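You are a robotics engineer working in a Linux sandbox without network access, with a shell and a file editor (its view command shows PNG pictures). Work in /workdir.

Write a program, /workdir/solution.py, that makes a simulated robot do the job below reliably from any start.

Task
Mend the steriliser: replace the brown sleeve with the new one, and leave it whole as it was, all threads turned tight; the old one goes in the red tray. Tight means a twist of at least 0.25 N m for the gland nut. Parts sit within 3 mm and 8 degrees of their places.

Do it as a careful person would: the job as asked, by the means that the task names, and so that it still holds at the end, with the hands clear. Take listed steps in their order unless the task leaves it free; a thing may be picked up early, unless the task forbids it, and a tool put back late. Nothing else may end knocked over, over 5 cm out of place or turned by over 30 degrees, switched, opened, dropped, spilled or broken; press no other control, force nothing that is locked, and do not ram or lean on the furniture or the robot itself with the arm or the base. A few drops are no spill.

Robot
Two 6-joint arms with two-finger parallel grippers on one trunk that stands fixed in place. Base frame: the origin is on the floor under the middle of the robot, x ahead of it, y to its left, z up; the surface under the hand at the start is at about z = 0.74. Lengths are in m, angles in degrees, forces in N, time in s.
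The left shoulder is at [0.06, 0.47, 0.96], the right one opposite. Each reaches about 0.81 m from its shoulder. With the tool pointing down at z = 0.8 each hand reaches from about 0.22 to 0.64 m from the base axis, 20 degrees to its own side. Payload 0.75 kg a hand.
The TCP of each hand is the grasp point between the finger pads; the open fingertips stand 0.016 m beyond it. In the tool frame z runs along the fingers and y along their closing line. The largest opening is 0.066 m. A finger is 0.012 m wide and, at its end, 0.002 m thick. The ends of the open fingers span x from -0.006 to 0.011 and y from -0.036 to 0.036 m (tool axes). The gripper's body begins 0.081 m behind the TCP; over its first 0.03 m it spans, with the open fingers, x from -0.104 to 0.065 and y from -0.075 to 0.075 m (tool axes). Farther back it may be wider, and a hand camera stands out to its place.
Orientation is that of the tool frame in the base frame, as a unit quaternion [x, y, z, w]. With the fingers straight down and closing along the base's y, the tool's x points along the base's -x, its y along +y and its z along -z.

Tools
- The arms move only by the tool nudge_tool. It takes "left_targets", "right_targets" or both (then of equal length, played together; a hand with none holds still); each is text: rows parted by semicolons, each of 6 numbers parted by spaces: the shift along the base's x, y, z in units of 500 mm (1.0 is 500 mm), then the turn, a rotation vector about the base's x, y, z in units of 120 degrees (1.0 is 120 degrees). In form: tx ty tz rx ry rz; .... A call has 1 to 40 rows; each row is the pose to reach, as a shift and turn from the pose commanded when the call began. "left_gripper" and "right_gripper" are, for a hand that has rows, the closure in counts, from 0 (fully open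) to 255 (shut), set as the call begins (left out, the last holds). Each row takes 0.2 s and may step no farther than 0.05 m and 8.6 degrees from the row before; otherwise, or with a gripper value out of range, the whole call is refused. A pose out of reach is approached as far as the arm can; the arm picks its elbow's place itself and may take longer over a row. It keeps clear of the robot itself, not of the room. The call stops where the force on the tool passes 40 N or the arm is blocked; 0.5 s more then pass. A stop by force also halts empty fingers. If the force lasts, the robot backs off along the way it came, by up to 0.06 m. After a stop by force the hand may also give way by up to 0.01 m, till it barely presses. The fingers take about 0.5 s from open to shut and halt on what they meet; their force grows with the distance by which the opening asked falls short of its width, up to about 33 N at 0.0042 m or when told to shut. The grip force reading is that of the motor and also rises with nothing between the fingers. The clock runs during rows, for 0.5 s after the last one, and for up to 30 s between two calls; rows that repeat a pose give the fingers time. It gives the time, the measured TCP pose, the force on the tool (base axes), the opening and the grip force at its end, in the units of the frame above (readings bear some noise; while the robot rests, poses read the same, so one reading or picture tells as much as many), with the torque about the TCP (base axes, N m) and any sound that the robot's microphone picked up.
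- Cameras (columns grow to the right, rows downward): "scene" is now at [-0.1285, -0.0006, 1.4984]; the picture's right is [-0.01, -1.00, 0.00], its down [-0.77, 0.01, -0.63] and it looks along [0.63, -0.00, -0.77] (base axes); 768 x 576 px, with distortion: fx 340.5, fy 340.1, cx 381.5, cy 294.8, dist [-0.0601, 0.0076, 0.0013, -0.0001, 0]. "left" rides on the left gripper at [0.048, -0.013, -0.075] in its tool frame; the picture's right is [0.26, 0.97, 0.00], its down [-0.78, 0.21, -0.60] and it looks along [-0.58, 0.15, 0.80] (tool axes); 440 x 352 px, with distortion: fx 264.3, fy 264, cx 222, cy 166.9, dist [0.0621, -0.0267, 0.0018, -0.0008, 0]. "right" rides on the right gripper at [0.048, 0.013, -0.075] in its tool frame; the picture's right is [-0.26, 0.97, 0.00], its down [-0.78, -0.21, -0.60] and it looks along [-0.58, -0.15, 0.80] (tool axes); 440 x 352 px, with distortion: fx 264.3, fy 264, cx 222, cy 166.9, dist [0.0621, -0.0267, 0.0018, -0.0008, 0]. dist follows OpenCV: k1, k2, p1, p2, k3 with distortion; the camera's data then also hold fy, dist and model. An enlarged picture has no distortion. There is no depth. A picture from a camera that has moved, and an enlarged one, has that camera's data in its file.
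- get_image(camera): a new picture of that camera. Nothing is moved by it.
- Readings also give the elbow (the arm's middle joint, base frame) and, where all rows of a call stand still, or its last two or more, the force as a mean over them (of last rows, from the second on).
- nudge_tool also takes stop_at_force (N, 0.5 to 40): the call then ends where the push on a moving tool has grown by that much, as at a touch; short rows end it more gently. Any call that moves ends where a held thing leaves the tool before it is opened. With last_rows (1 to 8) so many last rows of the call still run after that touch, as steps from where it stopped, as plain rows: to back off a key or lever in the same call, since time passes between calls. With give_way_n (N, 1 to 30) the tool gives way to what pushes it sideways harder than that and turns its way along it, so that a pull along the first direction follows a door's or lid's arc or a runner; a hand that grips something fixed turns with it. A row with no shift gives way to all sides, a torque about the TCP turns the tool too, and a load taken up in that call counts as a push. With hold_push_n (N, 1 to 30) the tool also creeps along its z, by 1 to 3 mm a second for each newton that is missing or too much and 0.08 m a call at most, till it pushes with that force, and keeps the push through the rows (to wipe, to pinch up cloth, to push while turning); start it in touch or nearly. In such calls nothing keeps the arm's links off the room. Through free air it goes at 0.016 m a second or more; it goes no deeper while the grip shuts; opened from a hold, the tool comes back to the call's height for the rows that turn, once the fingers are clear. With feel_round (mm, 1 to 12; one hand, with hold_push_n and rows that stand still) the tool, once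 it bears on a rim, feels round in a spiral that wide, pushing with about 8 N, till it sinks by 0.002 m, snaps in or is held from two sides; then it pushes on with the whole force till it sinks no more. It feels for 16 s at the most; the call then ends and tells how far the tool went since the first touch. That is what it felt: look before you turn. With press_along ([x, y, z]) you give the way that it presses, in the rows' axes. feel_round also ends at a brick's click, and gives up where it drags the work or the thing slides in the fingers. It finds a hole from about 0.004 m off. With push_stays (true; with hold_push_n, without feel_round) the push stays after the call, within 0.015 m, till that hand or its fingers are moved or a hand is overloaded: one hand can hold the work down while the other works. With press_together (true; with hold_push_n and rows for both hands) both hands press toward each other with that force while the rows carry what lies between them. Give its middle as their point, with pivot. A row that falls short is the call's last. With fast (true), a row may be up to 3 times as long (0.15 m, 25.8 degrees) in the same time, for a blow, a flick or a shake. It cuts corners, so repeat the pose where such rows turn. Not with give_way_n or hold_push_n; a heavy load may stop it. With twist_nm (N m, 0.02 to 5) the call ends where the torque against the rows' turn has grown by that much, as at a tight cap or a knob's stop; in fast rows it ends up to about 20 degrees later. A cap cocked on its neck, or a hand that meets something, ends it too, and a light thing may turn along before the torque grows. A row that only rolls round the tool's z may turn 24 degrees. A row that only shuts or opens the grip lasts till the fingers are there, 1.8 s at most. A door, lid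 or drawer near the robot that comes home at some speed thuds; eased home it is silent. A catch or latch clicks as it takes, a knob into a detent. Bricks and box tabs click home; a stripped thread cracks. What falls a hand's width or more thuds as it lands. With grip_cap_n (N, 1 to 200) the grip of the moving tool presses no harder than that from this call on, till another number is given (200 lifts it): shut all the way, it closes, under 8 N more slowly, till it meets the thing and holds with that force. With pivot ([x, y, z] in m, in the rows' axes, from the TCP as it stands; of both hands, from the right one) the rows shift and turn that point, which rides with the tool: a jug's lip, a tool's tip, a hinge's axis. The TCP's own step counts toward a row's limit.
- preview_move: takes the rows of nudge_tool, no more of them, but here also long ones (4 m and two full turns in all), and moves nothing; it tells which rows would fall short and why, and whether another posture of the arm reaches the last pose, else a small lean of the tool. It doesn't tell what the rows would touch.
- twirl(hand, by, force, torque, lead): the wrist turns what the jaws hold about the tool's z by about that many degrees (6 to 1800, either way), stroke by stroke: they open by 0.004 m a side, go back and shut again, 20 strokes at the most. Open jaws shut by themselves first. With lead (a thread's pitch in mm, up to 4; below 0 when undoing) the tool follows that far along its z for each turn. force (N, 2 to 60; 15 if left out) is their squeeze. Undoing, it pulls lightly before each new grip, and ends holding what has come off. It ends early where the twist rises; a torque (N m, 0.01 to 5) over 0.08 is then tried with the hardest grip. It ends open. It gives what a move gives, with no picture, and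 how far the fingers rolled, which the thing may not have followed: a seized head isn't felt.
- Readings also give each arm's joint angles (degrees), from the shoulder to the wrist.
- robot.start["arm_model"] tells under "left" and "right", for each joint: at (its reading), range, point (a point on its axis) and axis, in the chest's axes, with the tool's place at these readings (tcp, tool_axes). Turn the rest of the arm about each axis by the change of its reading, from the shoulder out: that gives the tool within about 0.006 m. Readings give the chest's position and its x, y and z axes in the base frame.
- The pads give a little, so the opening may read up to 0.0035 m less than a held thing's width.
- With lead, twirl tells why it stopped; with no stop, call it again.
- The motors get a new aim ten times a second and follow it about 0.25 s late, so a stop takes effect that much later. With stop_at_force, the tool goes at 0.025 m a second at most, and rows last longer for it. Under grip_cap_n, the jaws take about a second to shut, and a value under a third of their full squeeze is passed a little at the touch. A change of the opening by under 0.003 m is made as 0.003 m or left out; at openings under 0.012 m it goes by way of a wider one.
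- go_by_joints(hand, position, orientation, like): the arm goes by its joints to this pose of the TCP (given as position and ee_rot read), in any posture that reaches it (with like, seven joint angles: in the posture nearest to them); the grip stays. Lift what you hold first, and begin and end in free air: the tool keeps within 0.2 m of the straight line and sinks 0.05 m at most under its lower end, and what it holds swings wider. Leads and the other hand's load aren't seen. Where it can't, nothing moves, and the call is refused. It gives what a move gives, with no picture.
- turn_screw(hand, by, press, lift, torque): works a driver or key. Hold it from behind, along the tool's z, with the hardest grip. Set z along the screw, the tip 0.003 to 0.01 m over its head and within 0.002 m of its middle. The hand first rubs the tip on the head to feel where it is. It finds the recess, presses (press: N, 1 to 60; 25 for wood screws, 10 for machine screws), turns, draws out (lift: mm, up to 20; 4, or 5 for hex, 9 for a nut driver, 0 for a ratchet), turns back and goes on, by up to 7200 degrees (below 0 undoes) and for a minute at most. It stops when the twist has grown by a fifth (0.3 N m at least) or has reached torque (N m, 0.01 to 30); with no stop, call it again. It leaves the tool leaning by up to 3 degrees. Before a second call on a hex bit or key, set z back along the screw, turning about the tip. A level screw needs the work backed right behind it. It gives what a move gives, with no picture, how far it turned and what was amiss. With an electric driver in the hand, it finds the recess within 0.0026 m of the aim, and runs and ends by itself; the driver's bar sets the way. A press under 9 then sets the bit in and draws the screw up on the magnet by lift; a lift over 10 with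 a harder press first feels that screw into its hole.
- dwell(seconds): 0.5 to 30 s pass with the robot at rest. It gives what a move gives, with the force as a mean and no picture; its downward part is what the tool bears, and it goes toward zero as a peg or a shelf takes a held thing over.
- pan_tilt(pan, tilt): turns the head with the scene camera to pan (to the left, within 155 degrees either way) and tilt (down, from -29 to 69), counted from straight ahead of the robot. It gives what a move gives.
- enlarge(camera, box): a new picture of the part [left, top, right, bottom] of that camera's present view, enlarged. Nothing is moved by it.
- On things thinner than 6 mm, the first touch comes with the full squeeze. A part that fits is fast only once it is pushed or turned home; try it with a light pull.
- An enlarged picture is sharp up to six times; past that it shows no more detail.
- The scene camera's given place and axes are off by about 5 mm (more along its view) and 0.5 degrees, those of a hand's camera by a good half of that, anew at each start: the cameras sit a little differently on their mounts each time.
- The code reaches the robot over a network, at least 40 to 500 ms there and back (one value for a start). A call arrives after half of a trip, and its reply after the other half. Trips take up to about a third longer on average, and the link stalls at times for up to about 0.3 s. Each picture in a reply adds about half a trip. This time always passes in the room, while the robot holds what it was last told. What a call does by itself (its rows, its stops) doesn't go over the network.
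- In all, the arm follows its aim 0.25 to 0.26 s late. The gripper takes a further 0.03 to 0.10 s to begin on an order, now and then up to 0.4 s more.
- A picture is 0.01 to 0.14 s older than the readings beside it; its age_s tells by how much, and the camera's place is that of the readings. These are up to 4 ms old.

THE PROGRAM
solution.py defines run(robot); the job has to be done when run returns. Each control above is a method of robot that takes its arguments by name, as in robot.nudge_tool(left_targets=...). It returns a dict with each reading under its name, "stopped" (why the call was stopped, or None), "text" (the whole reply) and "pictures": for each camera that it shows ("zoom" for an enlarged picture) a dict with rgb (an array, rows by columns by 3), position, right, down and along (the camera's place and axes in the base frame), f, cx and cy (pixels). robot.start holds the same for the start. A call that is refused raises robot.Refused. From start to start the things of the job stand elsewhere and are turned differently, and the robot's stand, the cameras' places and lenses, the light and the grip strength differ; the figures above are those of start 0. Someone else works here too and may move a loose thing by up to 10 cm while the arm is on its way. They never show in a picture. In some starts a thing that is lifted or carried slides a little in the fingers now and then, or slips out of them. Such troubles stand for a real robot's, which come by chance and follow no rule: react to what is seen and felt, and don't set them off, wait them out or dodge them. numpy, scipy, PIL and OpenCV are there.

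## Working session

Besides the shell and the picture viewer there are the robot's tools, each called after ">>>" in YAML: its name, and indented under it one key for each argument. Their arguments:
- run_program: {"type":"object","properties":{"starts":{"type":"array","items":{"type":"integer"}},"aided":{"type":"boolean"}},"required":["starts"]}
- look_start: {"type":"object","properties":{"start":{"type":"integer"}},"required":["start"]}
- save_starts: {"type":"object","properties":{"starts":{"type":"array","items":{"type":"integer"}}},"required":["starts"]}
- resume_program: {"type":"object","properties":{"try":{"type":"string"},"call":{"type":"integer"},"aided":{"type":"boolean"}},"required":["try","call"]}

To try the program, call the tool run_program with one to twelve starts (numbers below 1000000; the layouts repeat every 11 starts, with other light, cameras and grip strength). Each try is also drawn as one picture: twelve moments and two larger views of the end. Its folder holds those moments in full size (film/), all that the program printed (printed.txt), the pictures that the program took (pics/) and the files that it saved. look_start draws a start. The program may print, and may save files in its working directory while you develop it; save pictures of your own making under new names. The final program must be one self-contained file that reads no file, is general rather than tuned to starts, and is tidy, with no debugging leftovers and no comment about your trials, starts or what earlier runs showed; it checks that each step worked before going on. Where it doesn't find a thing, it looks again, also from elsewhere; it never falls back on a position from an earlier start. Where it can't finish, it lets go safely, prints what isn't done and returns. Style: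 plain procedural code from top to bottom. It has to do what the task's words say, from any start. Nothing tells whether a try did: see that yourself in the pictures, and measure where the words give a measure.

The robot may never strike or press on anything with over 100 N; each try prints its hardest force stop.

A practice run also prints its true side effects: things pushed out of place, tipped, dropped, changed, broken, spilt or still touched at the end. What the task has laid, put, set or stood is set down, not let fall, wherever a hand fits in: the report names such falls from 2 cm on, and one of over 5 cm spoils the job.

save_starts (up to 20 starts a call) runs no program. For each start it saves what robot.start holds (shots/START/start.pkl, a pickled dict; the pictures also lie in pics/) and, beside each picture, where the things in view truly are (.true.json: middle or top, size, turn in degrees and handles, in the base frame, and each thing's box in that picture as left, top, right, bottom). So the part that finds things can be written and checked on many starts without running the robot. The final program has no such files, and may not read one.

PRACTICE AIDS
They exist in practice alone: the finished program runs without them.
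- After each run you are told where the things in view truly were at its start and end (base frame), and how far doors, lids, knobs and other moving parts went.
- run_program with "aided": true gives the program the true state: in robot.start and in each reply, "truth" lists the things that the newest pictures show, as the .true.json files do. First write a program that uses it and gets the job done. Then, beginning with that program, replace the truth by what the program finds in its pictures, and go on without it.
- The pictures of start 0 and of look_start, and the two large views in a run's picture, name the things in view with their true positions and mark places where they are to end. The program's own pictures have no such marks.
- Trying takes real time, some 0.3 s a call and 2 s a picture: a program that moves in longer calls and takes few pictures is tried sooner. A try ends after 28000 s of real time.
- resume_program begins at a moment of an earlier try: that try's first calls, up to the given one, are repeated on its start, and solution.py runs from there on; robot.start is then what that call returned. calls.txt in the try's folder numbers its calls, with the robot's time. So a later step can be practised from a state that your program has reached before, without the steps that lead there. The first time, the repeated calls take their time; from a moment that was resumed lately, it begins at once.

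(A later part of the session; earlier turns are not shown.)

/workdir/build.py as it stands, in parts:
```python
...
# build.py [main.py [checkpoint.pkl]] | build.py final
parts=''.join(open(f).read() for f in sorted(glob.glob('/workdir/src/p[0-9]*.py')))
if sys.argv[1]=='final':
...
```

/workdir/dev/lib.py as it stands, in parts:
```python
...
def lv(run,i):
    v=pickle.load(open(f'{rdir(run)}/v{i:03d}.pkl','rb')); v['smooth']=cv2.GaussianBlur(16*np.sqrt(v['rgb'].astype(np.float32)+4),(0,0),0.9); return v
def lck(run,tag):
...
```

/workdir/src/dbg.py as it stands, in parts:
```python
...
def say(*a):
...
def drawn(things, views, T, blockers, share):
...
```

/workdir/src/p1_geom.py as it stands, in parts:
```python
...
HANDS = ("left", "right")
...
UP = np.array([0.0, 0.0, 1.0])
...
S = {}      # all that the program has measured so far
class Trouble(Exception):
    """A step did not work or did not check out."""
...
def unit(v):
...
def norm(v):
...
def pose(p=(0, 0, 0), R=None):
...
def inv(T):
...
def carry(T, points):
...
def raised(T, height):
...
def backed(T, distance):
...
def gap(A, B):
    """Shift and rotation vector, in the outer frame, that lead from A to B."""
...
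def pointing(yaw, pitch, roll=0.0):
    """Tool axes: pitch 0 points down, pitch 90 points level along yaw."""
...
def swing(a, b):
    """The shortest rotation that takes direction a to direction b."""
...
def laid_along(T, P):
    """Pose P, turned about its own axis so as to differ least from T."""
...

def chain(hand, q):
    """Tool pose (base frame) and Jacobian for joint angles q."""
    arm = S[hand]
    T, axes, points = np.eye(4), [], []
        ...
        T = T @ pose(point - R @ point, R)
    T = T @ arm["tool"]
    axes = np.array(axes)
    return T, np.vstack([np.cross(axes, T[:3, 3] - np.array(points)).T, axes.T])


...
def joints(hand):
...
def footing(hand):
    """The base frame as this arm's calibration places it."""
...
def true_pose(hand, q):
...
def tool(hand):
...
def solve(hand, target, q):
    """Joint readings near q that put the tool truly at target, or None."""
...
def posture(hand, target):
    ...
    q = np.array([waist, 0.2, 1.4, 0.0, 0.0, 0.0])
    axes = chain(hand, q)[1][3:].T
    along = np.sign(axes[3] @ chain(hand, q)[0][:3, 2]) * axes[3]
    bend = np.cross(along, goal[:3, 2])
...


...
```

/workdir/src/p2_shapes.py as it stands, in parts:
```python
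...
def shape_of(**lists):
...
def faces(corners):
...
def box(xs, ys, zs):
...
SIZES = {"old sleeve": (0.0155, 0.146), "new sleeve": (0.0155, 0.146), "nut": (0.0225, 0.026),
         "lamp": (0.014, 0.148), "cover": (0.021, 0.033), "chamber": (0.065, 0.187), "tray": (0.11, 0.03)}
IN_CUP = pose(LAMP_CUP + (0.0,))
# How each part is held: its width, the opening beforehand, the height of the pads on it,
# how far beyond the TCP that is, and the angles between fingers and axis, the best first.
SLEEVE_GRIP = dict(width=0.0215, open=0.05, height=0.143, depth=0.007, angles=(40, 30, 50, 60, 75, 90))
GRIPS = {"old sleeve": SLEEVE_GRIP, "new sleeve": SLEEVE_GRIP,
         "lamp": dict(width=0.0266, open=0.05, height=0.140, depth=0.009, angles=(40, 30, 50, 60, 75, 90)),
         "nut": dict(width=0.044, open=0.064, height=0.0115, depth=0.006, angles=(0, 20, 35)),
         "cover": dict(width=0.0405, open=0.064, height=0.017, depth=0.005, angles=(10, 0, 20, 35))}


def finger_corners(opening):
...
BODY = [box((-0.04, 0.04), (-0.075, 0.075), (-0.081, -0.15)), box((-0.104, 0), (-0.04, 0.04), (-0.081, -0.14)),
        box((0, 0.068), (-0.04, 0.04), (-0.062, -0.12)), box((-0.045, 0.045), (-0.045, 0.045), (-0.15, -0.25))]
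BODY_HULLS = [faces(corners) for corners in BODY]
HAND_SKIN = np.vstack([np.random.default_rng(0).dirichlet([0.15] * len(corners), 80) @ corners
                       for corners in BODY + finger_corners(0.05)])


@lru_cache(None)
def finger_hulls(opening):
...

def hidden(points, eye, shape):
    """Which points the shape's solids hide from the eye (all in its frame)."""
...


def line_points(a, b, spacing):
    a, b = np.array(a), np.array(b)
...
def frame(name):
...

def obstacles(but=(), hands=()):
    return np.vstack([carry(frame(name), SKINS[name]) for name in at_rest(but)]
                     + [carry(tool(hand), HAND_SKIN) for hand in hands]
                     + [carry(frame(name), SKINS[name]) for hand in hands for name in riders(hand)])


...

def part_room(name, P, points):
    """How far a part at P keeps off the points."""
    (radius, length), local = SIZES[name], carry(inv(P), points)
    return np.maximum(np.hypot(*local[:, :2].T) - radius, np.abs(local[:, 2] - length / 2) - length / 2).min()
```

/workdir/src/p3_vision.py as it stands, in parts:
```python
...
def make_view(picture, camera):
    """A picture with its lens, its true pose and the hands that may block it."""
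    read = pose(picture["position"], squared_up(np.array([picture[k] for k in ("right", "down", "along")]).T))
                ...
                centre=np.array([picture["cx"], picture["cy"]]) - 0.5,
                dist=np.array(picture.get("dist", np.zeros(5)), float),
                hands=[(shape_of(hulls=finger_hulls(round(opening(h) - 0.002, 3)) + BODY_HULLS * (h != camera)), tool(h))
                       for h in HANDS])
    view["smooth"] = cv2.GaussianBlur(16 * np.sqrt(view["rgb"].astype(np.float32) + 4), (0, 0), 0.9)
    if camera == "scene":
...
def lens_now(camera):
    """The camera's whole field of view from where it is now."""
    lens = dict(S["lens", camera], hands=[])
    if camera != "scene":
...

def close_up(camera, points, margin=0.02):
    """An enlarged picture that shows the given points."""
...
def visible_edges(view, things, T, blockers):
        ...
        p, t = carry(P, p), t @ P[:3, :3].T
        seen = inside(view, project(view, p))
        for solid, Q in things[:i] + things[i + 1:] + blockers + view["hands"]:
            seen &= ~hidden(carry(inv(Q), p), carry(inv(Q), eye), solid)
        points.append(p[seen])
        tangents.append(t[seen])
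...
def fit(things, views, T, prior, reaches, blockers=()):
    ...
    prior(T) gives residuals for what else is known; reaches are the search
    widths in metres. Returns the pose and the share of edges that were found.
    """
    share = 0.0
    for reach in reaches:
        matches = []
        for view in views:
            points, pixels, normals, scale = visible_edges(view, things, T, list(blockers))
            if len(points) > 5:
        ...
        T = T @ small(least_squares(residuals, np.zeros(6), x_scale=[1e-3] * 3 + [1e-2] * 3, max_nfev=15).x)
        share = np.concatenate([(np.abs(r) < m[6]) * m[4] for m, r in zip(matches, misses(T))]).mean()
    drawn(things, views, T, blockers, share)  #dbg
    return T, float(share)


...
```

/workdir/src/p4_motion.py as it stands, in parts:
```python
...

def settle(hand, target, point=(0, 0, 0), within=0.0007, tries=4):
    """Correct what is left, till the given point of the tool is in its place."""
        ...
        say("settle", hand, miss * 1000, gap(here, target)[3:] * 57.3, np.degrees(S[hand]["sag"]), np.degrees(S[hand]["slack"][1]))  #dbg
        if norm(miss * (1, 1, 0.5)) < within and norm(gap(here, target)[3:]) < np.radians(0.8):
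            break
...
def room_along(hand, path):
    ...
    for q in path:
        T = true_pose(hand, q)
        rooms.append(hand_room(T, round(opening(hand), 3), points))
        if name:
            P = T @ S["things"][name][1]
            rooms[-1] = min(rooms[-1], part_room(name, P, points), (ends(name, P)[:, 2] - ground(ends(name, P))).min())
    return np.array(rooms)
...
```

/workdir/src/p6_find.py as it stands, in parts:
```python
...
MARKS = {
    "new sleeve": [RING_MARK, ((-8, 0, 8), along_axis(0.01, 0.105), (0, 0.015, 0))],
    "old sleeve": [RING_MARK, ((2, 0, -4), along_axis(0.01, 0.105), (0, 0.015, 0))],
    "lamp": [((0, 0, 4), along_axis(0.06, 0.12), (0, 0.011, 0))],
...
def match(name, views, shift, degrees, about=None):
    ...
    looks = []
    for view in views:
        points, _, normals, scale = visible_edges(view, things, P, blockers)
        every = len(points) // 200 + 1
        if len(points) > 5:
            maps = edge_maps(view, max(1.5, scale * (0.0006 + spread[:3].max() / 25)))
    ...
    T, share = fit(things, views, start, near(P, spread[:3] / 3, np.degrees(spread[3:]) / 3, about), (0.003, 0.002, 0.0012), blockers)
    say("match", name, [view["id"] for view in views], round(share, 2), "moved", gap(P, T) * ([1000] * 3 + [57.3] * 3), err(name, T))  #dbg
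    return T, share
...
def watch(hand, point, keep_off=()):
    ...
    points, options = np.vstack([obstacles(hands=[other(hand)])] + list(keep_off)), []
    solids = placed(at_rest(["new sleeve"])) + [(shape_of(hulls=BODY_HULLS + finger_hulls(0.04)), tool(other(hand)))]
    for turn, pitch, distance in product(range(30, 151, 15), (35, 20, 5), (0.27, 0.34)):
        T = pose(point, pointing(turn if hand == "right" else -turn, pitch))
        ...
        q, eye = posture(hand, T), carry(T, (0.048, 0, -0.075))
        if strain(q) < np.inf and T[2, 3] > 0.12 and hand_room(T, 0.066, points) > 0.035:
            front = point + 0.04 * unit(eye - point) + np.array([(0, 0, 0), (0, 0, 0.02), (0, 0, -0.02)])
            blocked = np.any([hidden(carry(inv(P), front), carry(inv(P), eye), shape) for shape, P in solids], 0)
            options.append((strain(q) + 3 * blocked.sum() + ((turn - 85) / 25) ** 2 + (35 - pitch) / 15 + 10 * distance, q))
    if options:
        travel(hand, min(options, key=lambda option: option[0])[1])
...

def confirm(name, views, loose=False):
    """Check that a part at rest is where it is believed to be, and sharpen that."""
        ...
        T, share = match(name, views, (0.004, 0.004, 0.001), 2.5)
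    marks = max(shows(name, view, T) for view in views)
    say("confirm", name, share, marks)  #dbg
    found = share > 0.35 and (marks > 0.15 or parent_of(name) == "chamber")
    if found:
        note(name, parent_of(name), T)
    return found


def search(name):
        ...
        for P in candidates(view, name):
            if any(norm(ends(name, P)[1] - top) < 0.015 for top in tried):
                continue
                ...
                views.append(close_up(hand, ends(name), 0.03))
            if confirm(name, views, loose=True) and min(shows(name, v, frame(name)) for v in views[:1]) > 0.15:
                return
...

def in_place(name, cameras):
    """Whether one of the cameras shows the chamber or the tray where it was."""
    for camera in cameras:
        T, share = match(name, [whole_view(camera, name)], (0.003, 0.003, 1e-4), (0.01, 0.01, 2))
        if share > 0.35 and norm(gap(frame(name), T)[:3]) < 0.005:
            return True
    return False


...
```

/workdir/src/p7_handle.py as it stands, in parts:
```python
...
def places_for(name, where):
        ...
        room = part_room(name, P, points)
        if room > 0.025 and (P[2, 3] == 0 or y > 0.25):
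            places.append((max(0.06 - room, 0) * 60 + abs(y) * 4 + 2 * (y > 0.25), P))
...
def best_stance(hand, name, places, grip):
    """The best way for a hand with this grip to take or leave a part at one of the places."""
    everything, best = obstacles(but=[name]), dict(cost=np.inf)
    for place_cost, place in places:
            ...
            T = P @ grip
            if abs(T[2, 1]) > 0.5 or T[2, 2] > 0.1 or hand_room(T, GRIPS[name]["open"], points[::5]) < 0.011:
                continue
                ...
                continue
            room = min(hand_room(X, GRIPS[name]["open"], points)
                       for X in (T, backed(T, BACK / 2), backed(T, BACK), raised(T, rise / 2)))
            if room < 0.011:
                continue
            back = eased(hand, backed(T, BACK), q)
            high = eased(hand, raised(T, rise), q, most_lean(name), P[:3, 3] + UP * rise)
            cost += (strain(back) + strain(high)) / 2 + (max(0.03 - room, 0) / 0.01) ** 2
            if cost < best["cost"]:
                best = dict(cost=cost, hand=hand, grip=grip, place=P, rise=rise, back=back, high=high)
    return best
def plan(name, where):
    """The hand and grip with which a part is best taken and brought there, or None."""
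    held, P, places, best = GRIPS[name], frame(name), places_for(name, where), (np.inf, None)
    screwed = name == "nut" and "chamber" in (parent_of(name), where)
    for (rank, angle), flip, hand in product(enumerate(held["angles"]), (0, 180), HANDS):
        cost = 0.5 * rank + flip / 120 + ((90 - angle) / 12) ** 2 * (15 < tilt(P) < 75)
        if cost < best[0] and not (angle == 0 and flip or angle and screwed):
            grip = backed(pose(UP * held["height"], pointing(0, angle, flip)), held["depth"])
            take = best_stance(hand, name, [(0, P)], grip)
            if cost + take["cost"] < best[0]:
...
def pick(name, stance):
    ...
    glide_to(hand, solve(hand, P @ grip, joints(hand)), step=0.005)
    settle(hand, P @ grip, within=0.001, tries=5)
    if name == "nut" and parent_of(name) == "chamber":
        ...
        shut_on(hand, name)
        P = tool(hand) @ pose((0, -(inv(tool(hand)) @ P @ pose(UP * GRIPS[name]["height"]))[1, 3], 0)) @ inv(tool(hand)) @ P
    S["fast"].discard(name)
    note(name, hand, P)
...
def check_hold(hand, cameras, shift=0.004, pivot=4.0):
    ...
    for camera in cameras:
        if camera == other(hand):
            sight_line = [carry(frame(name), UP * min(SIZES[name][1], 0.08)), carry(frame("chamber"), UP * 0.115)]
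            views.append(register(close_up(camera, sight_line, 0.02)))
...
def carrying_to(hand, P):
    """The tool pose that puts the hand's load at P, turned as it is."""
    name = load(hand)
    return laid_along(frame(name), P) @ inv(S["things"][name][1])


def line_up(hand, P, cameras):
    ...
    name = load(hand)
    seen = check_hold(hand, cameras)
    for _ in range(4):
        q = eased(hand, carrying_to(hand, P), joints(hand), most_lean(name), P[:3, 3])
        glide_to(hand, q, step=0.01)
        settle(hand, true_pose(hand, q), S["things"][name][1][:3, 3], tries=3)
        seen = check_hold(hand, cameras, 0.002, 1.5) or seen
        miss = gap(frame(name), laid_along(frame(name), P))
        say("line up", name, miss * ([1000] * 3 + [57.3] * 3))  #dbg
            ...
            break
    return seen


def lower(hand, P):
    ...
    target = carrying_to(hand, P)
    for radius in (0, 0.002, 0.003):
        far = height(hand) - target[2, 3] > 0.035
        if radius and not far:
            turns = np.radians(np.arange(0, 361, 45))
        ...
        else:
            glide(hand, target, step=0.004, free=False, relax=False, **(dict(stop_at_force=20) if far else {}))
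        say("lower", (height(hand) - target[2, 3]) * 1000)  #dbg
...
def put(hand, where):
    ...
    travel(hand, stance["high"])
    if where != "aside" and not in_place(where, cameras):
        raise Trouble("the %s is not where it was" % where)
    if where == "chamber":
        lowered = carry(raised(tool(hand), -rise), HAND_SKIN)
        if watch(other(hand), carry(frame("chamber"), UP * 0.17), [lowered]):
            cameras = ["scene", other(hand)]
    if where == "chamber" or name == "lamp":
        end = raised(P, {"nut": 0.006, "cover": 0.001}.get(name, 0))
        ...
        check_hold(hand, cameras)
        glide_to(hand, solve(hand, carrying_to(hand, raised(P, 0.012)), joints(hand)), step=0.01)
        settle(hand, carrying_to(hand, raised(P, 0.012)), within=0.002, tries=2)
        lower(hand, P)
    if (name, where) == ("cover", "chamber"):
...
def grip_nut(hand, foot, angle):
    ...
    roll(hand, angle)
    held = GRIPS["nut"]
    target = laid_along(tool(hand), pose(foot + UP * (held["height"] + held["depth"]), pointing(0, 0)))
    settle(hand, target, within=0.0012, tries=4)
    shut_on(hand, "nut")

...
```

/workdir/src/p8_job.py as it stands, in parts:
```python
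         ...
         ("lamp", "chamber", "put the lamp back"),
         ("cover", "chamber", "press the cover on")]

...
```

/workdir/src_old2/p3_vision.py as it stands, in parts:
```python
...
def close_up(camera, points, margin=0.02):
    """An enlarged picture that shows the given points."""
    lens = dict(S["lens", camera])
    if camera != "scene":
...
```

```bash
cd /workdir && cp -r src bak/src_030 && cat > /tmp/ed1.py <<'EOF'
import re
def sub(f,a,b,n=1):
    s=open(f).read(); assert s.count(a)>=1,(f,a); 
    if n==1: assert s.count(a)==1,(f,a,s.count(a))
    open(f,'w').write(s.replace(a,b))
P='/workdir/src/'
# ---- p1
f=P+'p1_geom.py'
sub(f,'''def chain(hand, q):
    """Tool pose (base frame) and Jacobian for joint angles q."""
    arm = S[hand]''','''def unfold(hand, q):
    """Tool pose, joint axes and joint places (base frame) for joint angles q."""
    arm = S[hand]''')
sub(f,'''    T = T @ arm["tool"]
    axes = np.array(axes)
    return T, np.vstack([np.cross(axes, T[:3, 3] - np.array(points)).T, axes.T])
''','''    return T @ arm["tool"], np.array(axes), np.array(points)


def chain(hand, q):
    """Tool pose (base frame) and Jacobian for joint angles q."""
    T, axes, points = unfold(hand, q)
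    return T, np.vstack([np.cross(axes, T[:3, 3] - points).T, axes.T])
''')
sub(f,'axes = chain(hand, q)[1][3:].T\n    along = np.sign(axes[3] @ chain(hand, q)[0][:3, 2]) * axes[3]','T, axes, _ = unfold(hand, q)\n    along = np.sign(axes[3] @ T[:3, 2]) * axes[3]')
# ---- p2
f=P+'p2_shapes.py'
sub(f,'''# How each part is held: its width, the opening beforehand, the height of the pads on it,
# how far beyond the TCP that is, and the angles between fingers and axis, the best first.
SLEEVE_GRIP = dict(width=0.0215, open=0.05, height=0.143, depth=0.007, angles=(40, 30, 50, 60, 75, 90))
GRIPS = {"old sleeve": SLEEVE_GRIP, "new sleeve": SLEEVE_GRIP,
         "lamp": dict(width=0.0266, open=0.05, height=0.140, depth=0.009, angles=(40, 30, 50, 60, 75, 90)),
         "nut": dict(width=0.044, open=0.064, height=0.0115, depth=0.006, angles=(0, 20, 35)),
         "cover": dict(width=0.0405, open=0.064, height=0.017, depth=0.005, angles=(10, 0, 20, 35))}
''','''# How each part is held: its width, the opening beforehand, how far down it the fingertips reach,
# how far beyond the TCP its axis lies, and the angles between fingers and axis, the best first.
SLANTS = (40, 50, 30, 60, 75, 90)
GRIPS = {"old sleeve": dict(width=0.0215, open=0.05, tips=0.1335, depth=0.008, angles=SLANTS),
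         "new sleeve": dict(width=0.0215, open=0.05, tips=0.1348, depth=0.008, angles=SLANTS),
         "lamp": dict(width=0.0266, open=0.05, tips=0.1325, depth=0.008, angles=SLANTS),
         "nut": dict(width=0.044, open=0.064, tips=0.0015, depth=0.006, angles=(0, 20, 35)),
         "cover": dict(width=0.0405, open=0.064, tips=0.005, depth=0.005, angles=(10, 0, 20, 35))}


def grip_on(name, angle, flip):
    """The tool's pose in the frame of the part that it holds."""
    held, a = GRIPS[name], np.radians(angle)
    crossing = held["tips"] + (0.016 - held["depth"]) * np.cos(a) + 0.006 * np.sin(a)
    return backed(pose(UP * crossing, pointing(0, angle, flip)), held["depth"])
''')
sub(f,'''                       for corners in BODY + finger_corners(0.05)])
''','''                       for corners in BODY + finger_corners(0.05)])
PLINTH_SHAPE = shape_of(hulls=[faces(box((-0.2, 0.2), (-0.6, 0.6), (0.7, 0.8)))])
FOREARM = 0.036     # its radius
''')
sub(f,'''def hidden(points, eye, shape):''','''def limbs(hand, q):
    """The upper arm and the forearm in posture q, each as (shape, pose)."""
    points = carry(footing(hand), unfold(hand, q + S[hand]["offsets"])[2])
    return [(shape_of(drums=[(0, 0, radius, 0, norm(b - a))]), pose(a, swing(UP, unit(b - a))))
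            for a, b, radius in ((points[1], points[2], 0.05), (points[2], points[4], FOREARM))]


def arm_solids(hand, q, width, body=True):
    return [(shape_of(hulls=finger_hulls(width) + BODY_HULLS * body), true_pose(hand, q))] + limbs(hand, q)


def screens(camera):
    """What of the robot may block this camera's view."""
    return [(PLINTH_SHAPE, S["board"])] + [
        solid for hand in HANDS
        for solid in arm_solids(hand, joints(hand), round(opening(hand) - 0.002, 3), body=hand != camera)]


def hidden(points, eye, shape):''')
sub(f,'''def line_points(a, b, spacing):''','''def blocked(points, eye, solids):
    """Which points any of the solids (shape, pose) hides from the eye."""
    return np.any([hidden(carry(inv(P), points), carry(inv(P), eye), shape) for shape, P in solids], 0)


def line_points(a, b, spacing):''')
sub(f,'''def obstacles(but=(), hands=()):
    return np.vstack([carry(frame(name), SKINS[name]) for name in at_rest(but)]
                     + [carry(tool(hand), HAND_SKIN) for hand in hands]
                     + [carry(frame(name), SKINS[name]) for hand in hands for name in riders(hand)])
''','''def arm_skin(hand, q):
    """Points all over the hand and the forearm in posture q."""
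    shape, P = limbs(hand, q)[1]
    return np.vstack([carry(true_pose(hand, q), HAND_SKIN), carry(P, skin_points(shape)[::3])])


def obstacles(but=(), hands=()):
    return np.vstack([carry(frame(name), SKINS[name]) for name in at_rest(but)]
                     + [arm_skin(hand, joints(hand)) for hand in hands]
                     + [carry(frame(name), SKINS[name]) for hand in hands for name in riders(hand)])
''')
sub(f,'''def part_room(name, P, points):
    """How far a part at P keeps off the points."""
    (radius, length), local = SIZES[name], carry(inv(P), points)
    return np.maximum(np.hypot(*local[:, :2].T) - radius, np.abs(local[:, 2] - length / 2) - length / 2).min()
''','''def drum_room(radius, length, P, points):
    local = carry(inv(P), points)
    return np.maximum(np.hypot(*local[:, :2].T) - radius, np.abs(local[:, 2] - length / 2) - length / 2).min()


def part_room(name, P, points):
    """How far a part at P keeps off the points."""
    return drum_room(*SIZES[name], P, points)


def arm_room(hand, q, width, points):
    """How far the hand and the forearm keep off the points in posture q."""
    shape, P = limbs(hand, q)[1]
    return min(hand_room(true_pose(hand, q), width, points), drum_room(FOREARM, shape["drums"][0][4], P, points))
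''')
# ---- p3
f=P+'p3_vision.py'
sub(f,'"""A picture with its lens, its true pose and the hands that may block it."""','"""A picture with its lens, its true pose and what of the robot may block it."""')
sub(f,'''                dist=np.array(picture.get("dist", np.zeros(5)), float),
                hands=[(shape_of(hulls=finger_hulls(round(opening(h) - 0.002, 3)) + BODY_HULLS * (h != camera)), tool(h))
                       for h in HANDS])
''','''                dist=np.array(picture.get("dist", np.zeros(5)), float), screens=screens(camera))
''')
sub(f,'lens = dict(S["lens", camera], hands=[])','lens = dict(S["lens", camera])')
sub(f,'''def close_up(camera''','''def head_blocked(points, solids):
    """The share of the points that the solids hide from the scene camera."""
    return float(blocked(points, S["lens", "scene"]["pose"][:3, 3], solids).mean())


def close_up(camera''')
sub(f,'''        seen = inside(view, project(view, p))
        for solid, Q in things[:i] + things[i + 1:] + blockers + view["hands"]:
            seen &= ~hidden(carry(inv(Q), p), carry(inv(Q), eye), solid)
''','''        seen = inside(view, project(view, p)) & ~blocked(p, eye, things[:i] + things[i + 1:] + blockers + view["screens"])
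''')
sub(f,'''    widths in metres. Returns the pose and the share of edges that were found.
    """
    share = 0.0
    for reach in reaches:
        matches = []
        for view in views:
''','''    widths in metres. Returns the pose and the share of edges that were found;
    each view keeps under "found" how clearly it shows each of its edge points.
    """
    for reach in reaches:
        matches = []
        for view in views:
            view["found"] = np.zeros(0)
''')
sub(f,'''        share = np.concatenate([(np.abs(r) < m[6]) * m[4] for m, r in zip(matches, misses(T))]).mean()
    drawn(things, views, T, blockers, share)  #dbg
    return T, float(share)
''','''        for m, r in zip(matches, misses(T)):
            m[0]["found"] = (np.abs(r) < m[6]) * m[4]
    drawn(things, views, T, blockers, 0)  #dbg
    return T, float(np.concatenate([view["found"] for view in views]).mean())
''')
# ---- p4
f=P+'p4_motion.py'
sub(f,'''        T = true_pose(hand, q)
        rooms.append(hand_room(T, round(opening(hand), 3), points))
        if name:
            P = T @ S["things"][name][1]
''','''        rooms.append(arm_room(hand, q, round(opening(hand), 3), points))
        if name:
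            P = true_pose(hand, q) @ S["things"][name][1]
''')
# ---- p6
f=P+'p6_find.py'
sub(f,'((-8, 0, 8), along_axis','((-4, -7, 11), along_axis')
sub(f,'((2, 0, -4), along_axis','((0, 4, -4), along_axis')
sub(f,'''    for view in views:
        points, _, normals, scale = visible_edges(view, things, P, blockers)
''','''    for view in views:
        view["found"] = np.zeros(0)
        points, _, normals, scale = visible_edges(view, things, P, blockers)
''')
sub(f,'''    say("match", name, [view["id"] for view in views], round(share, 2),''','''    say("match", name, [(view["id"], len(view["found"]), round(float(view["found"].sum()) / max(len(view["found"]), 1), 2)) for view in views], round(share, 2),''')
sub(f,'''    solids = placed(at_rest(["new sleeve"])) + [(shape_of(hulls=BODY_HULLS + finger_hulls(0.04)), tool(other(hand)))]
''','''    solids = placed(at_rest(["new sleeve"])) + arm_solids(other(hand), joints(other(hand)), 0.04)
''')
sub(f,'''        if strain(q) < np.inf and T[2, 3] > 0.12 and hand_room(T, 0.066, points) > 0.035:
            front = point + 0.04 * unit(eye - point) + np.array([(0, 0, 0), (0, 0, 0.02), (0, 0, -0.02)])
            blocked = np.any([hidden(carry(inv(P), front), carry(inv(P), eye), shape) for shape, P in solids], 0)
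            options.append((strain(q) + 3 * blocked.sum() + ((turn - 85) / 25) ** 2 + (35 - pitch) / 15 + 10 * distance, q))
''','''        if strain(q) < np.inf and T[2, 3] > 0.12 and arm_room(hand, q, 0.066, points) > 0.035:
            column = point + along_axis(-0.02, 0.02)
            unseen = (blocked(column + 0.04 * unit(eye - point), eye, solids).mean()
                      + head_blocked(column, arm_solids(hand, q, 0.066)))
            options.append((strain(q) + 9 * unseen + ((turn - 85) / 25) ** 2 + (35 - pitch) / 15 + 10 * distance, q))
''')
sub(f,'''def confirm(name, views, loose=False):''','''def taken(name, P):
    """Whether another known part fills the place of this one at P."""
    axis = carry(P, along_axis(0.2, 0.8) * SIZES[name][1])
    return any(part_room(part, frame(part), axis) < 0 for part in at_rest([name]) if part in GRIPS)


def confirm(name, views, loose=False):''')
sub(f,'''    marks = max(shows(name, view, T) for view in views)
    say("confirm", name, share, marks)  #dbg
    found = share > 0.35 and (marks > 0.15 or parent_of(name) == "chamber")
    if found:
''','''    marks = max(shows(name, view, T) for view in views)
    say("confirm", name, share, marks)  #dbg
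    if parent_of(name) == "chamber":
        found = share > 0.35
    else:
        found = (share > 0.35 and marks > 0.15 or share > 0.6 and not loose) and not taken(name, T)
    if found and all(len(view["found"]) < 20 or view["found"].mean() > 0.3 for view in views):
''')
sub(f,'''        note(name, parent_of(name), T)
    return found
''','''        note(name, parent_of(name), T)
        return True
    return False
''')
sub(f,'''            if any(norm(ends(name, P)[1] - top) < 0.015 for top in tried):''','''            if taken(name, P) or any(norm(ends(name, P)[1] - top) < 0.015 for top in tried):''')
sub(f,'''            if confirm(name, views, loose=True) and min(shows(name, v, frame(name)) for v in views[:1]) > 0.15:''','''            if confirm(name, views, loose=True):''')
sub(f,'''def in_place(name, cameras):
    """Whether one of the cameras shows the chamber or the tray where it was."""
    for camera in cameras:
        T, share = match(name, [whole_view(camera, name)], (0.003, 0.003, 1e-4), (0.01, 0.01, 2))
        if share > 0.35 and norm(gap(frame(name), T)[:3]) < 0.005:
            return True
    return False
''','''def has_moved(name, cameras):
    """Whether the cameras that can see the place of the chamber or the tray all miss it there."""
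    missed = False
    for camera in cameras:
        view = whole_view(camera, name)
        T, share = match(name, [view], (0.003, 0.003, 1e-4), (0.01, 0.01, 2))
        if share > 0.35 and norm(gap(frame(name), T)[:3]) < 0.005:
            return False
        missed |= len(view["found"]) > 80
    return missed
''')
# ---- p7
f=P+'p7_handle.py'
sub(f,'''        if room > 0.025 and (P[2, 3] == 0 or y > 0.25):''','''        in_sight = not head_blocked(carry(P, [(-0.03, 0, 0)]), [(PLINTH_SHAPE, S["board"])])
        if room > 0.025 and in_sight and (P[2, 3] == 0 or y > 0.25):''')
sub(f,'''            room = min(hand_room(X, GRIPS[name]["open"], points)
                       for X in (T, backed(T, BACK / 2), backed(T, BACK), raised(T, rise / 2)))
            if room < 0.011:
                continue
''','''            room = min([hand_room(X, width, points) for X in (backed(T, BACK / 2), backed(T, BACK), raised(T, rise / 2))]
                       + [arm_room(hand, q, width, everything)])
            if room < 0.011:
                continue
''')
sub(f,'''            if cost < best["cost"]:
                best = dict(''','''            if cost < best["cost"] and rise > 0.05:
                cost += 3 * head_blocked(carry(raised(P, rise), along_axis(-0.03, 0.05)), arm_solids(hand, high, width))
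            if cost < best["cost"]:
                best = dict(''')
sub(f,'''    everything, best = obstacles(but=[name]), dict(cost=np.inf)''','''    everything, width, best = obstacles(but=[name]), GRIPS[name]["open"], dict(cost=np.inf)''')
sub(f,'''hand_room(T, GRIPS[name]["open"], points[::5])''','''hand_room(T, width, points[::5])''')
sub(f,'''    held, P, places, best = GRIPS[name], frame(name), places_for(name, where), (np.inf, None)''','''    P, places, best = frame(name), places_for(name, where), (np.inf, None)''')
sub(f,'enumerate(held["angles"])','enumerate(GRIPS[name]["angles"])')
sub(f,'''            grip = backed(pose(UP * held["height"], pointing(0, angle, flip)), held["depth"])
''','''            grip = grip_on(name, angle, flip)
''')
sub(f,'''    settle(hand, P @ grip, within=0.001, tries=5)''','''    settle(hand, P @ grip, within=(0.001, 0.001, 0.0013), tries=6)''')
sub(f,'''        P = tool(hand) @ pose((0, -(inv(tool(hand)) @ P @ pose(UP * GRIPS[name]["height"]))[1, 3], 0)) @ inv(tool(hand)) @ P
''','''        closing = tool(hand)[:3, 1]
        P = pose(closing * (closing @ (tool(hand)[:3, 3] - carry(P, UP * GRIPS[name]["tips"])))) @ P
''')
sub(f,'''        if camera == other(hand):
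            sight_line''','''        if camera != "scene" and other(hand) in cameras:
            sight_line''')
sub(f,'''    name = load(hand)
    seen = check_hold(hand, cameras)
    for _ in range(4):
''','''    name = load(hand)
    seen, hold = check_hold(hand, cameras, 0.003, 2.0), S["things"][name]
    for _ in range(4):
''')
sub(f,'''        seen = check_hold(hand, cameras, 0.002, 1.5) or seen
''','''        S["things"][name] = hold
        seen = check_hold(hand, cameras, 0.002, 1.5) or seen
''')
sub(f,'''            break
    return seen
''','''            break
    if not seen:
        raise Trouble("the %s cannot be seen in the fingers" % name)
''')
sub(f,'''    for radius in (0, 0.002, 0.003):
        far = height(hand) - target[2, 3] > 0.035
''','''    for deeper, radius in ((0, 0), (0.004, 0), (0, 0.002), (0, 0.003)):
        far = height(hand) - target[2, 3] > 0.035
''')
sub(f,'''            glide(hand, target, step=0.004, free=False, relax=False, **(dict(stop_at_force=20) if far else {}))''','''            glide(hand, raised(target, -deeper), step=0.004, free=False, relax=False,
                  **(dict(stop_at_force=20) if far else {}))''')
sub(f,'''    if where != "aside" and not in_place(where, cameras):
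        raise Trouble("the %s is not where it was" % where)
    if where == "chamber":
        lowered = carry(raised(tool(hand), -rise), HAND_SKIN)
        if watch(other(hand), carry(frame("chamber"), UP * 0.17), [lowered]):
            cameras = ["scene", other(hand)]
''','''    if where != "aside" and has_moved(where, cameras):
        raise Trouble("the %s is not where it was" % where)
    check_hold(hand, cameras)
    if where == "chamber":
        lowered = arm_skin(hand, joints(hand)) - UP * rise
        if watch(other(hand), carry(frame("chamber"), UP * 0.17), [lowered]):
            unseen = head_blocked(carry(raised(P, rise), along_axis(0, 0.04)), screens("scene"))
            cameras = [hand if unseen > 0.5 else "scene", other(hand)]
''')
sub(f,'''        check_hold(hand, cameras)
        glide_to(hand, solve(hand, carrying_to(hand, raised(P, 0.012)), joints(hand)), step=0.01)
        settle(hand, carrying_to(hand, raised(P, 0.012)), within=0.002, tries=2)
''','''        glide_to(hand, solve(hand, carrying_to(hand, raised(P, 0.012)), joints(hand)), step=0.01)
        settle(hand, carrying_to(hand, raised(P, 0.012)), within=(0.002, 0.002, 0.004), tries=2)
''')
sub(f,'''    held = GRIPS["nut"]
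    target = laid_along(tool(hand), pose(foot + UP * (held["height"] + held["depth"]), pointing(0, 0)))
    settle(hand, target, within=0.0012, tries=4)
''','''    settle(hand, laid_along(tool(hand), pose(foot) @ grip_on("nut", 0, 0)), within=(0.0012, 0.0012, 0.0024))
''')
f=P+'p4_motion.py'
sub(f,'within=0.0007, tries=4):','within=(0.0007, 0.0007, 0.0014), tries=4):')
sub(f,'norm(miss * (1, 1, 0.5)) < within and','norm(miss / within) < 1 and')
f=P+'p8_job.py'
sub(f,'''         ("cover", "chamber", "press the cover on")]''','''         ("cover", "chamber", "press the cover on"),
         ("old sleeve", "tray", "see that the brown sleeve still lies in the tray")]''')
EOF
python3 /tmp/ed1.py && cat dev/t14.py dev/t15.py && ls runs | tail -30
```

```text
exec(open('/workdir/dev/lib.py').read())
import time
for s in range(11,22):
    run='027_start%d'%s; lck(run,'ready')
    for i in map(int,sys.argv[1:]):
        v=lv(run,i)
        t=[t for t in v['truth'] if t['name']=='new sleeve']
        c=np.array(t[0]['centre'])-D['C'] if t else np.zeros(3)
        t0=time.time(); say_=say; out=[]; say=lambda *a: out.append(a)
        P=candidates(v,'new sleeve'); say=say_
        print(s,i,'%.1fs'%(time.time()-t0),out[0][2],[int(1000*norm(carry(p,(0,0,.073))-c)) for p in P],[int(tilt(p)) for p in P])
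exec(open('/workdir/dev/lib.py').read())
import time
for s in map(int,sys.argv[1:]):
    run='027_start%d'%s; lck(run,'ready'); v=lv(run,47); S['fast']=set()
    say_=say; out=[]; say=lambda *a: out.append(a)
    P=candidates(v,'new sleeve')[0]; note('new sleeve','board',P); print('=== layout',s%11,P[:3,3]*1000)
    for name,where,_ in STEPS:
        t0=time.time(); st=plan(name,where)
        if st is None: print('NO PLAN',name,where); continue
        h=st['hand']; b=best_stance(h,name,places_for(name,where),st['grip'])
        print(*out[-1][1:6],'cost %.1f %.1f'%(st['cost'],b['cost']),(b['place'][:2,3]*1000).round(),'elb',np.degrees([st['high'][2],b['high'][2]]).round(),'%.0fs'%(time.time()-t0),end=' | ')
        note(name,'chamber' if where=='chamber' else 'board',b['place'])
    print()
025_start2
026_start2
027_start11
027_start12
027_start13
027_start14
027_start15
027_start16
027_start17
027_start18
027_start19
027_start20
027_start21
028_start22
028_start23
028_start24
028_start31
029_start31
030_start33
030_start34
030_start35
030_start36
030_start37
030_start38
030_start39
030_start40
030_start41
030_start42
030_start43
031_start42
```

View /workdir/start0/pics/000_scene.png

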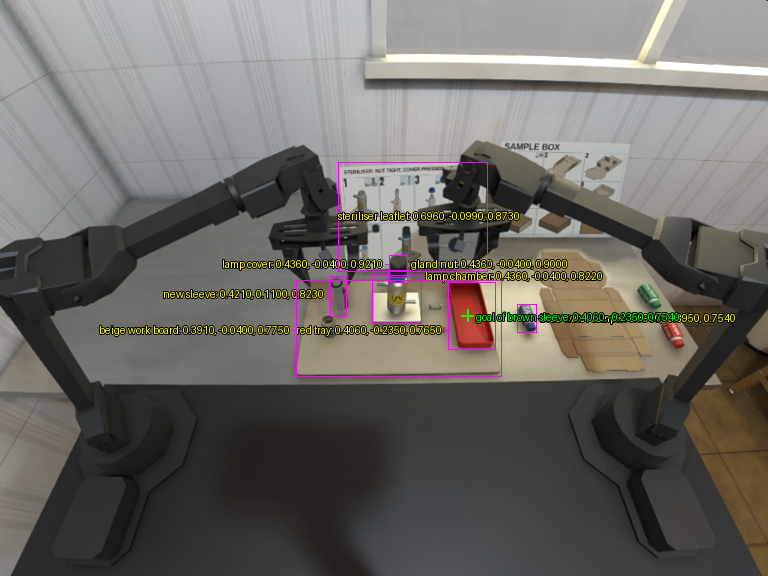

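```bash
cd /workdir && sed -i "s/(0,0),0.9); return v/(0,0),0.9); v.setdefault('screens',v.get('hands')); return v/" dev/lib.py && sed -i "s/for name,where,_ in STEPS:/for name,where,_ in STEPS[:8]:/" dev/t15.py && (python3 dev/t15.py 11 12 13 14 15 > /tmp/a.txt 2>&1 & python3 dev/t15.py 16 17 18 19 20 21 > /tmp/b.txt 2>&1; wait; cat /tmp/a.txt /tmp/b.txt | sed 's/ | /\n   /g; s/chamber/ch/; s/cost //')
```

```text
=== layout 0 [-13.63 150.2    0.  ]
cover aside right 10 0 0.7 1.8 [-130.    0.] elb [48. 92.] 12s
   lamp aside right 40 0 cost 1.4 0.0 [-75. 175.] elb [68. 52.] 2s
   nut aside right 0 0 cost 0.8 4.0 [-160.   90.] elb [39. 54.] 1s
   old sleeve tray right 90 180 cost 3.4 1.6 [  43. -194.] elb [ 96. 114.] 4s
   new sleeve ch right 40 0 cost 0.2 1.0 [0. 0.] elb [46. 71.] 2s
   nut chamber right 0 0 cost 3.1 0.8 [0. 0.] elb [54. 39.] 1s
   lamp chamber right 40 0 cost 0.0 1.4 [0. 0.] elb [52. 68.] 1s
   cover chamber right 10 0 cost 1.7 0.7 [0. 0.] elb [92. 48.] 2s
   
=== layout 1 [-36.95 195.93   8.95]
cover aside left 0 0 0.7 2.8 [-130.    0.] elb [ 71. 106.] 4s
   lamp aside left 30 0 cost 1.0 0.7 [-75. 175.] elb [ 85. 127.] 3s
   nut aside left 0 0 cost 0.2 6.3 [-20. 300.] elb [ 73. 129.] 1s
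   old sleeve tray right 75 180 cost 2.7 2.4 [  42. -194.] elb [70. 99.] 4s
   new sleeve ch left 60 180 cost 1.5 2.4 [0. 0.] elb [113.  96.] 2s
   nut chamber left 0 0 cost 3.1 0.2 [0. 0.] elb [129.  73.] 1s
   lamp chamber left 30 0 cost 0.7 1.0 [0. 0.] elb [132.  87.] 3s
   cover chamber left 0 0 cost 2.8 0.7 [0. 0.] elb [106.  71.] 1s
   
=== layout 2 [112.41 111.27 -10.  ]
cover aside left 10 0 0.7 2.1 [-130.    0.] elb [ 79. 114.] 12s
   lamp aside left 30 0 cost 0.9 0.7 [-75. 175.] elb [ 84. 127.] 3s
   nut aside left 0 0 cost 0.2 3.9 [-160.   90.] elb [ 70. 128.] 2s
   old sleeve tray right 75 0 cost 3.0 3.0 [  42. -196.] elb [40. 83.] 3s
   new sleeve ch left 30 0 cost 0.2 0.7 [0. 0.] elb [94. 85.] 2s
   nut chamber left 0 0 cost 3.0 0.2 [0. 0.] elb [128.  70.] 1s
   lamp chamber left 30 0 cost 0.7 0.9 [0. 0.] elb [127.  84.] 3s
   cover chamber left 10 0 cost 2.1 0.7 [0. 0.] elb [114.  79.] 2s
   
=== layout 3 [-31.87 112.53   0.  ]
cover aside left 10 0 0.7 1.7 [-130.    0.] elb [55. 96.] 10s
   lamp aside left 30 0 cost 0.9 0.7 [-75. 175.] elb [ 65. 120.] 3s
   nut aside left 0 0 cost 0.4 3.4 [-160.  120.] elb [ 39. 116.] 2s
   old sleeve tray right 75 180 cost 2.8 2.3 [  43. -198.] elb [ 73. 108.] 3s
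   new sleeve ch left 30 0 cost 0.6 0.6 [0. 0.] elb [109.  68.] 2s
   nut chamber left 0 0 cost 2.9 0.4 [0. 0.] elb [116.  39.] 1s
   lamp chamber left 30 0 cost 0.7 0.9 [0. 0.] elb [120.  65.] 3s
   cover chamber left 10 0 cost 1.7 0.7 [0. 0.] elb [96. 55.] 3s
   
=== layout 4 [-23.68 154.02   0.  ]
cover aside left 10 0 0.7 1.8 [-130.    0.] elb [57. 97.] 13s
   lamp aside left 30 0 cost 0.9 0.7 [-75. 175.] elb [ 66. 120.] 4s
   nut aside left 0 0 cost 0.3 3.4 [-160.  120.] elb [ 41. 118.] 2s
   old sleeve tray right 75 0 cost 3.4 3.0 [  42. -193.] elb [ 72. 105.] 4s
   new sleeve ch left 30 0 cost 0.6 0.6 [0. 0.] elb [110.  69.] 2s
   nut chamber left 0 0 cost 2.9 0.3 [0. 0.] elb [118.  41.] 1s
   lamp chamber left 30 0 cost 0.7 0.9 [0. 0.] elb [120.  66.] 3s
   cover chamber left 10 0 cost 1.7 0.7 [0. 0.] elb [97. 57.] 3s
   
=== layout 5 [ -2.26 174.     0.  ]
cover aside right 10 0 0.8 3.2 [-130.   60.] elb [37. 46.] 8s
   lamp aside right 40 0 cost 1.3 0.8 [-75. 175.] elb [64. 27.] 3s
   nut aside left 0 0 cost 1.0 4.8 [-130.  -30.] elb [35. 68.] 2s
   old sleeve tray right 75 180 cost 2.7 2.6 [  43. -196.] elb [ 92. 122.] 4s
   new sleeve ch left 30 0 cost 0.7 0.5 [0. 0.] elb [108.  66.] 3s
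   nut chamber left 0 0 cost 3.9 1.0 [0. 0.] elb [68. 35.] 1s
   lamp chamber right 40 0 cost 0.8 1.2 [0. 0.] elb [27. 64.] 2s
   cover chamber right 10 0 cost 3.0 0.8 [0. 0.] elb [46. 37.] 2s
   
=== layout 6 [ 41.7  100.33   0.  ]
cover aside left 10 0 0.7 1.7 [-130.    0.] elb [53. 99.] 14s
   lamp aside left 30 0 cost 0.9 0.6 [-75. 175.] elb [ 62. 116.] 2s
   nut aside left 0 0 cost 0.4 3.3 [-160.  120.] elb [ 34. 117.] 2s
   old sleeve tray right 60 0 cost 2.4 3.6 [  43. -195.] elb [27. 96.] 3s
   new sleeve ch left 30 0 cost 0.1 0.6 [0. 0.] elb [92. 67.] 1s
   nut chamber left 0 0 cost 2.8 0.4 [0. 0.] elb [117.  34.] 1s
   lamp chamber left 30 0 cost 0.6 0.9 [0. 0.] elb [116.  63.] 2s
   cover chamber left 10 0 cost 1.7 0.7 [0. 0.] elb [99. 53.] 2s
   
=== layout 7 [218.12   5.3   -1.64]
cover aside left 10 0 0.7 1.8 [-130.    0.] elb [ 68. 105.] 9s
   lamp aside left 30 0 cost 0.9 0.6 [-75. 175.] elb [ 75. 125.] 3s
   nut aside left 0 0 cost 0.2 4.0 [-130.   90.] elb [ 56. 114.] 1s
   old sleeve tray right 75 0 cost 3.3 3.0 [  42. -196.] elb [58. 95.] 4s
   new sleeve ch left 60 0 cost 5.0 2.5 [0. 0.] elb [43. 90.] 1s
   nut chamber left 0 0 cost 2.8 0.2 [0. 0.] elb [114.  56.] 0s
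   lamp chamber left 30 0 cost 0.6 0.9 [0. 0.] elb [125.  75.] 3s
   cover chamber left 10 0 cost 1.8 0.7 [0. 0.] elb [105.  68.] 2s
   
=== layout 8 [ 15.41 241.58   0.  ]
cover aside right 10 0 0.7 1.7 [-130.    0.] elb [49. 93.] 12s
   lamp aside right 40 0 cost 1.4 0.1 [-75. 175.] elb [67. 52.] 2s
   nut aside right 0 0 cost 1.3 3.6 [-160.   90.] elb [27. 55.] 2s
   old sleeve tray right 75 0 cost 3.7 3.2 [-103. -195.] elb [92. 74.] 4s
   new sleeve ch left 40 0 cost 1.3 0.7 [0. 0.] elb [109.  54.] 2s
   nut chamber right 0 0 cost 2.7 1.3 [0. 0.] elb [55. 27.] 2s
   lamp chamber right 40 0 cost 0.1 1.4 [0. 0.] elb [52. 68.] 2s
   cover chamber right 10 0 cost 1.7 0.7 [0. 0.] elb [93. 49.] 3s
   
=== layout 9 [-87.16 -44.85   0.  ]
cover aside left 0 0 1.8 3.4 [-100.   90.] elb [34. 97.] 8s
   lamp aside right 40 0 cost 1.3 0.1 [-75. 175.] elb [67. 38.] 1s
   nut aside left 0 0 cost 0.7 5.9 [-20. 300.] elb [ 39. 119.] 2s
   old sleeve tray right 90 180 cost 3.7 1.7 [  42. -196.] elb [101. 116.] 4s
   new sleeve ch left 30 0 cost 0.0 0.5 [0. 0.] elb [85. 63.] 3s
   nut chamber left 0 0 cost 2.7 0.7 [0. 0.] elb [119.  39.] 1s
   lamp chamber right 40 0 cost 0.1 1.3 [0. 0.] elb [38. 67.] 2s
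   cover chamber left 0 0 cost 1.8 1.7 [0. 0.] elb [97. 34.] 4s
   
=== layout 10 [-97.29   1.43   0.  ]
cover aside left 10 0 0.7 2.3 [-130.   90.] elb [ 53. 113.] 6s
   lamp aside left 30 0 cost 0.9 0.5 [-75. 175.] elb [ 64. 119.] 3s
   nut aside left 0 0 cost 0.9 4.2 [-160.  -90.] elb [36. 61.] 1s
   old sleeve tray right 75 180 cost 2.5 2.4 [  43. -193.] elb [ 73. 105.] 4s
   new sleeve ch right 40 0 cost 0.7 0.7 [0. 0.] elb [79. 44.] 2s
   nut chamber left 0 0 cost 2.7 0.9 [0. 0.] elb [61. 36.] 1s
   lamp chamber left 30 0 cost 0.5 0.9 [0. 0.] elb [119.  64.] 2s
   cover chamber left 10 0 cost 2.0 0.7 [0. 0.] elb [114.  53.] 2s
   
```

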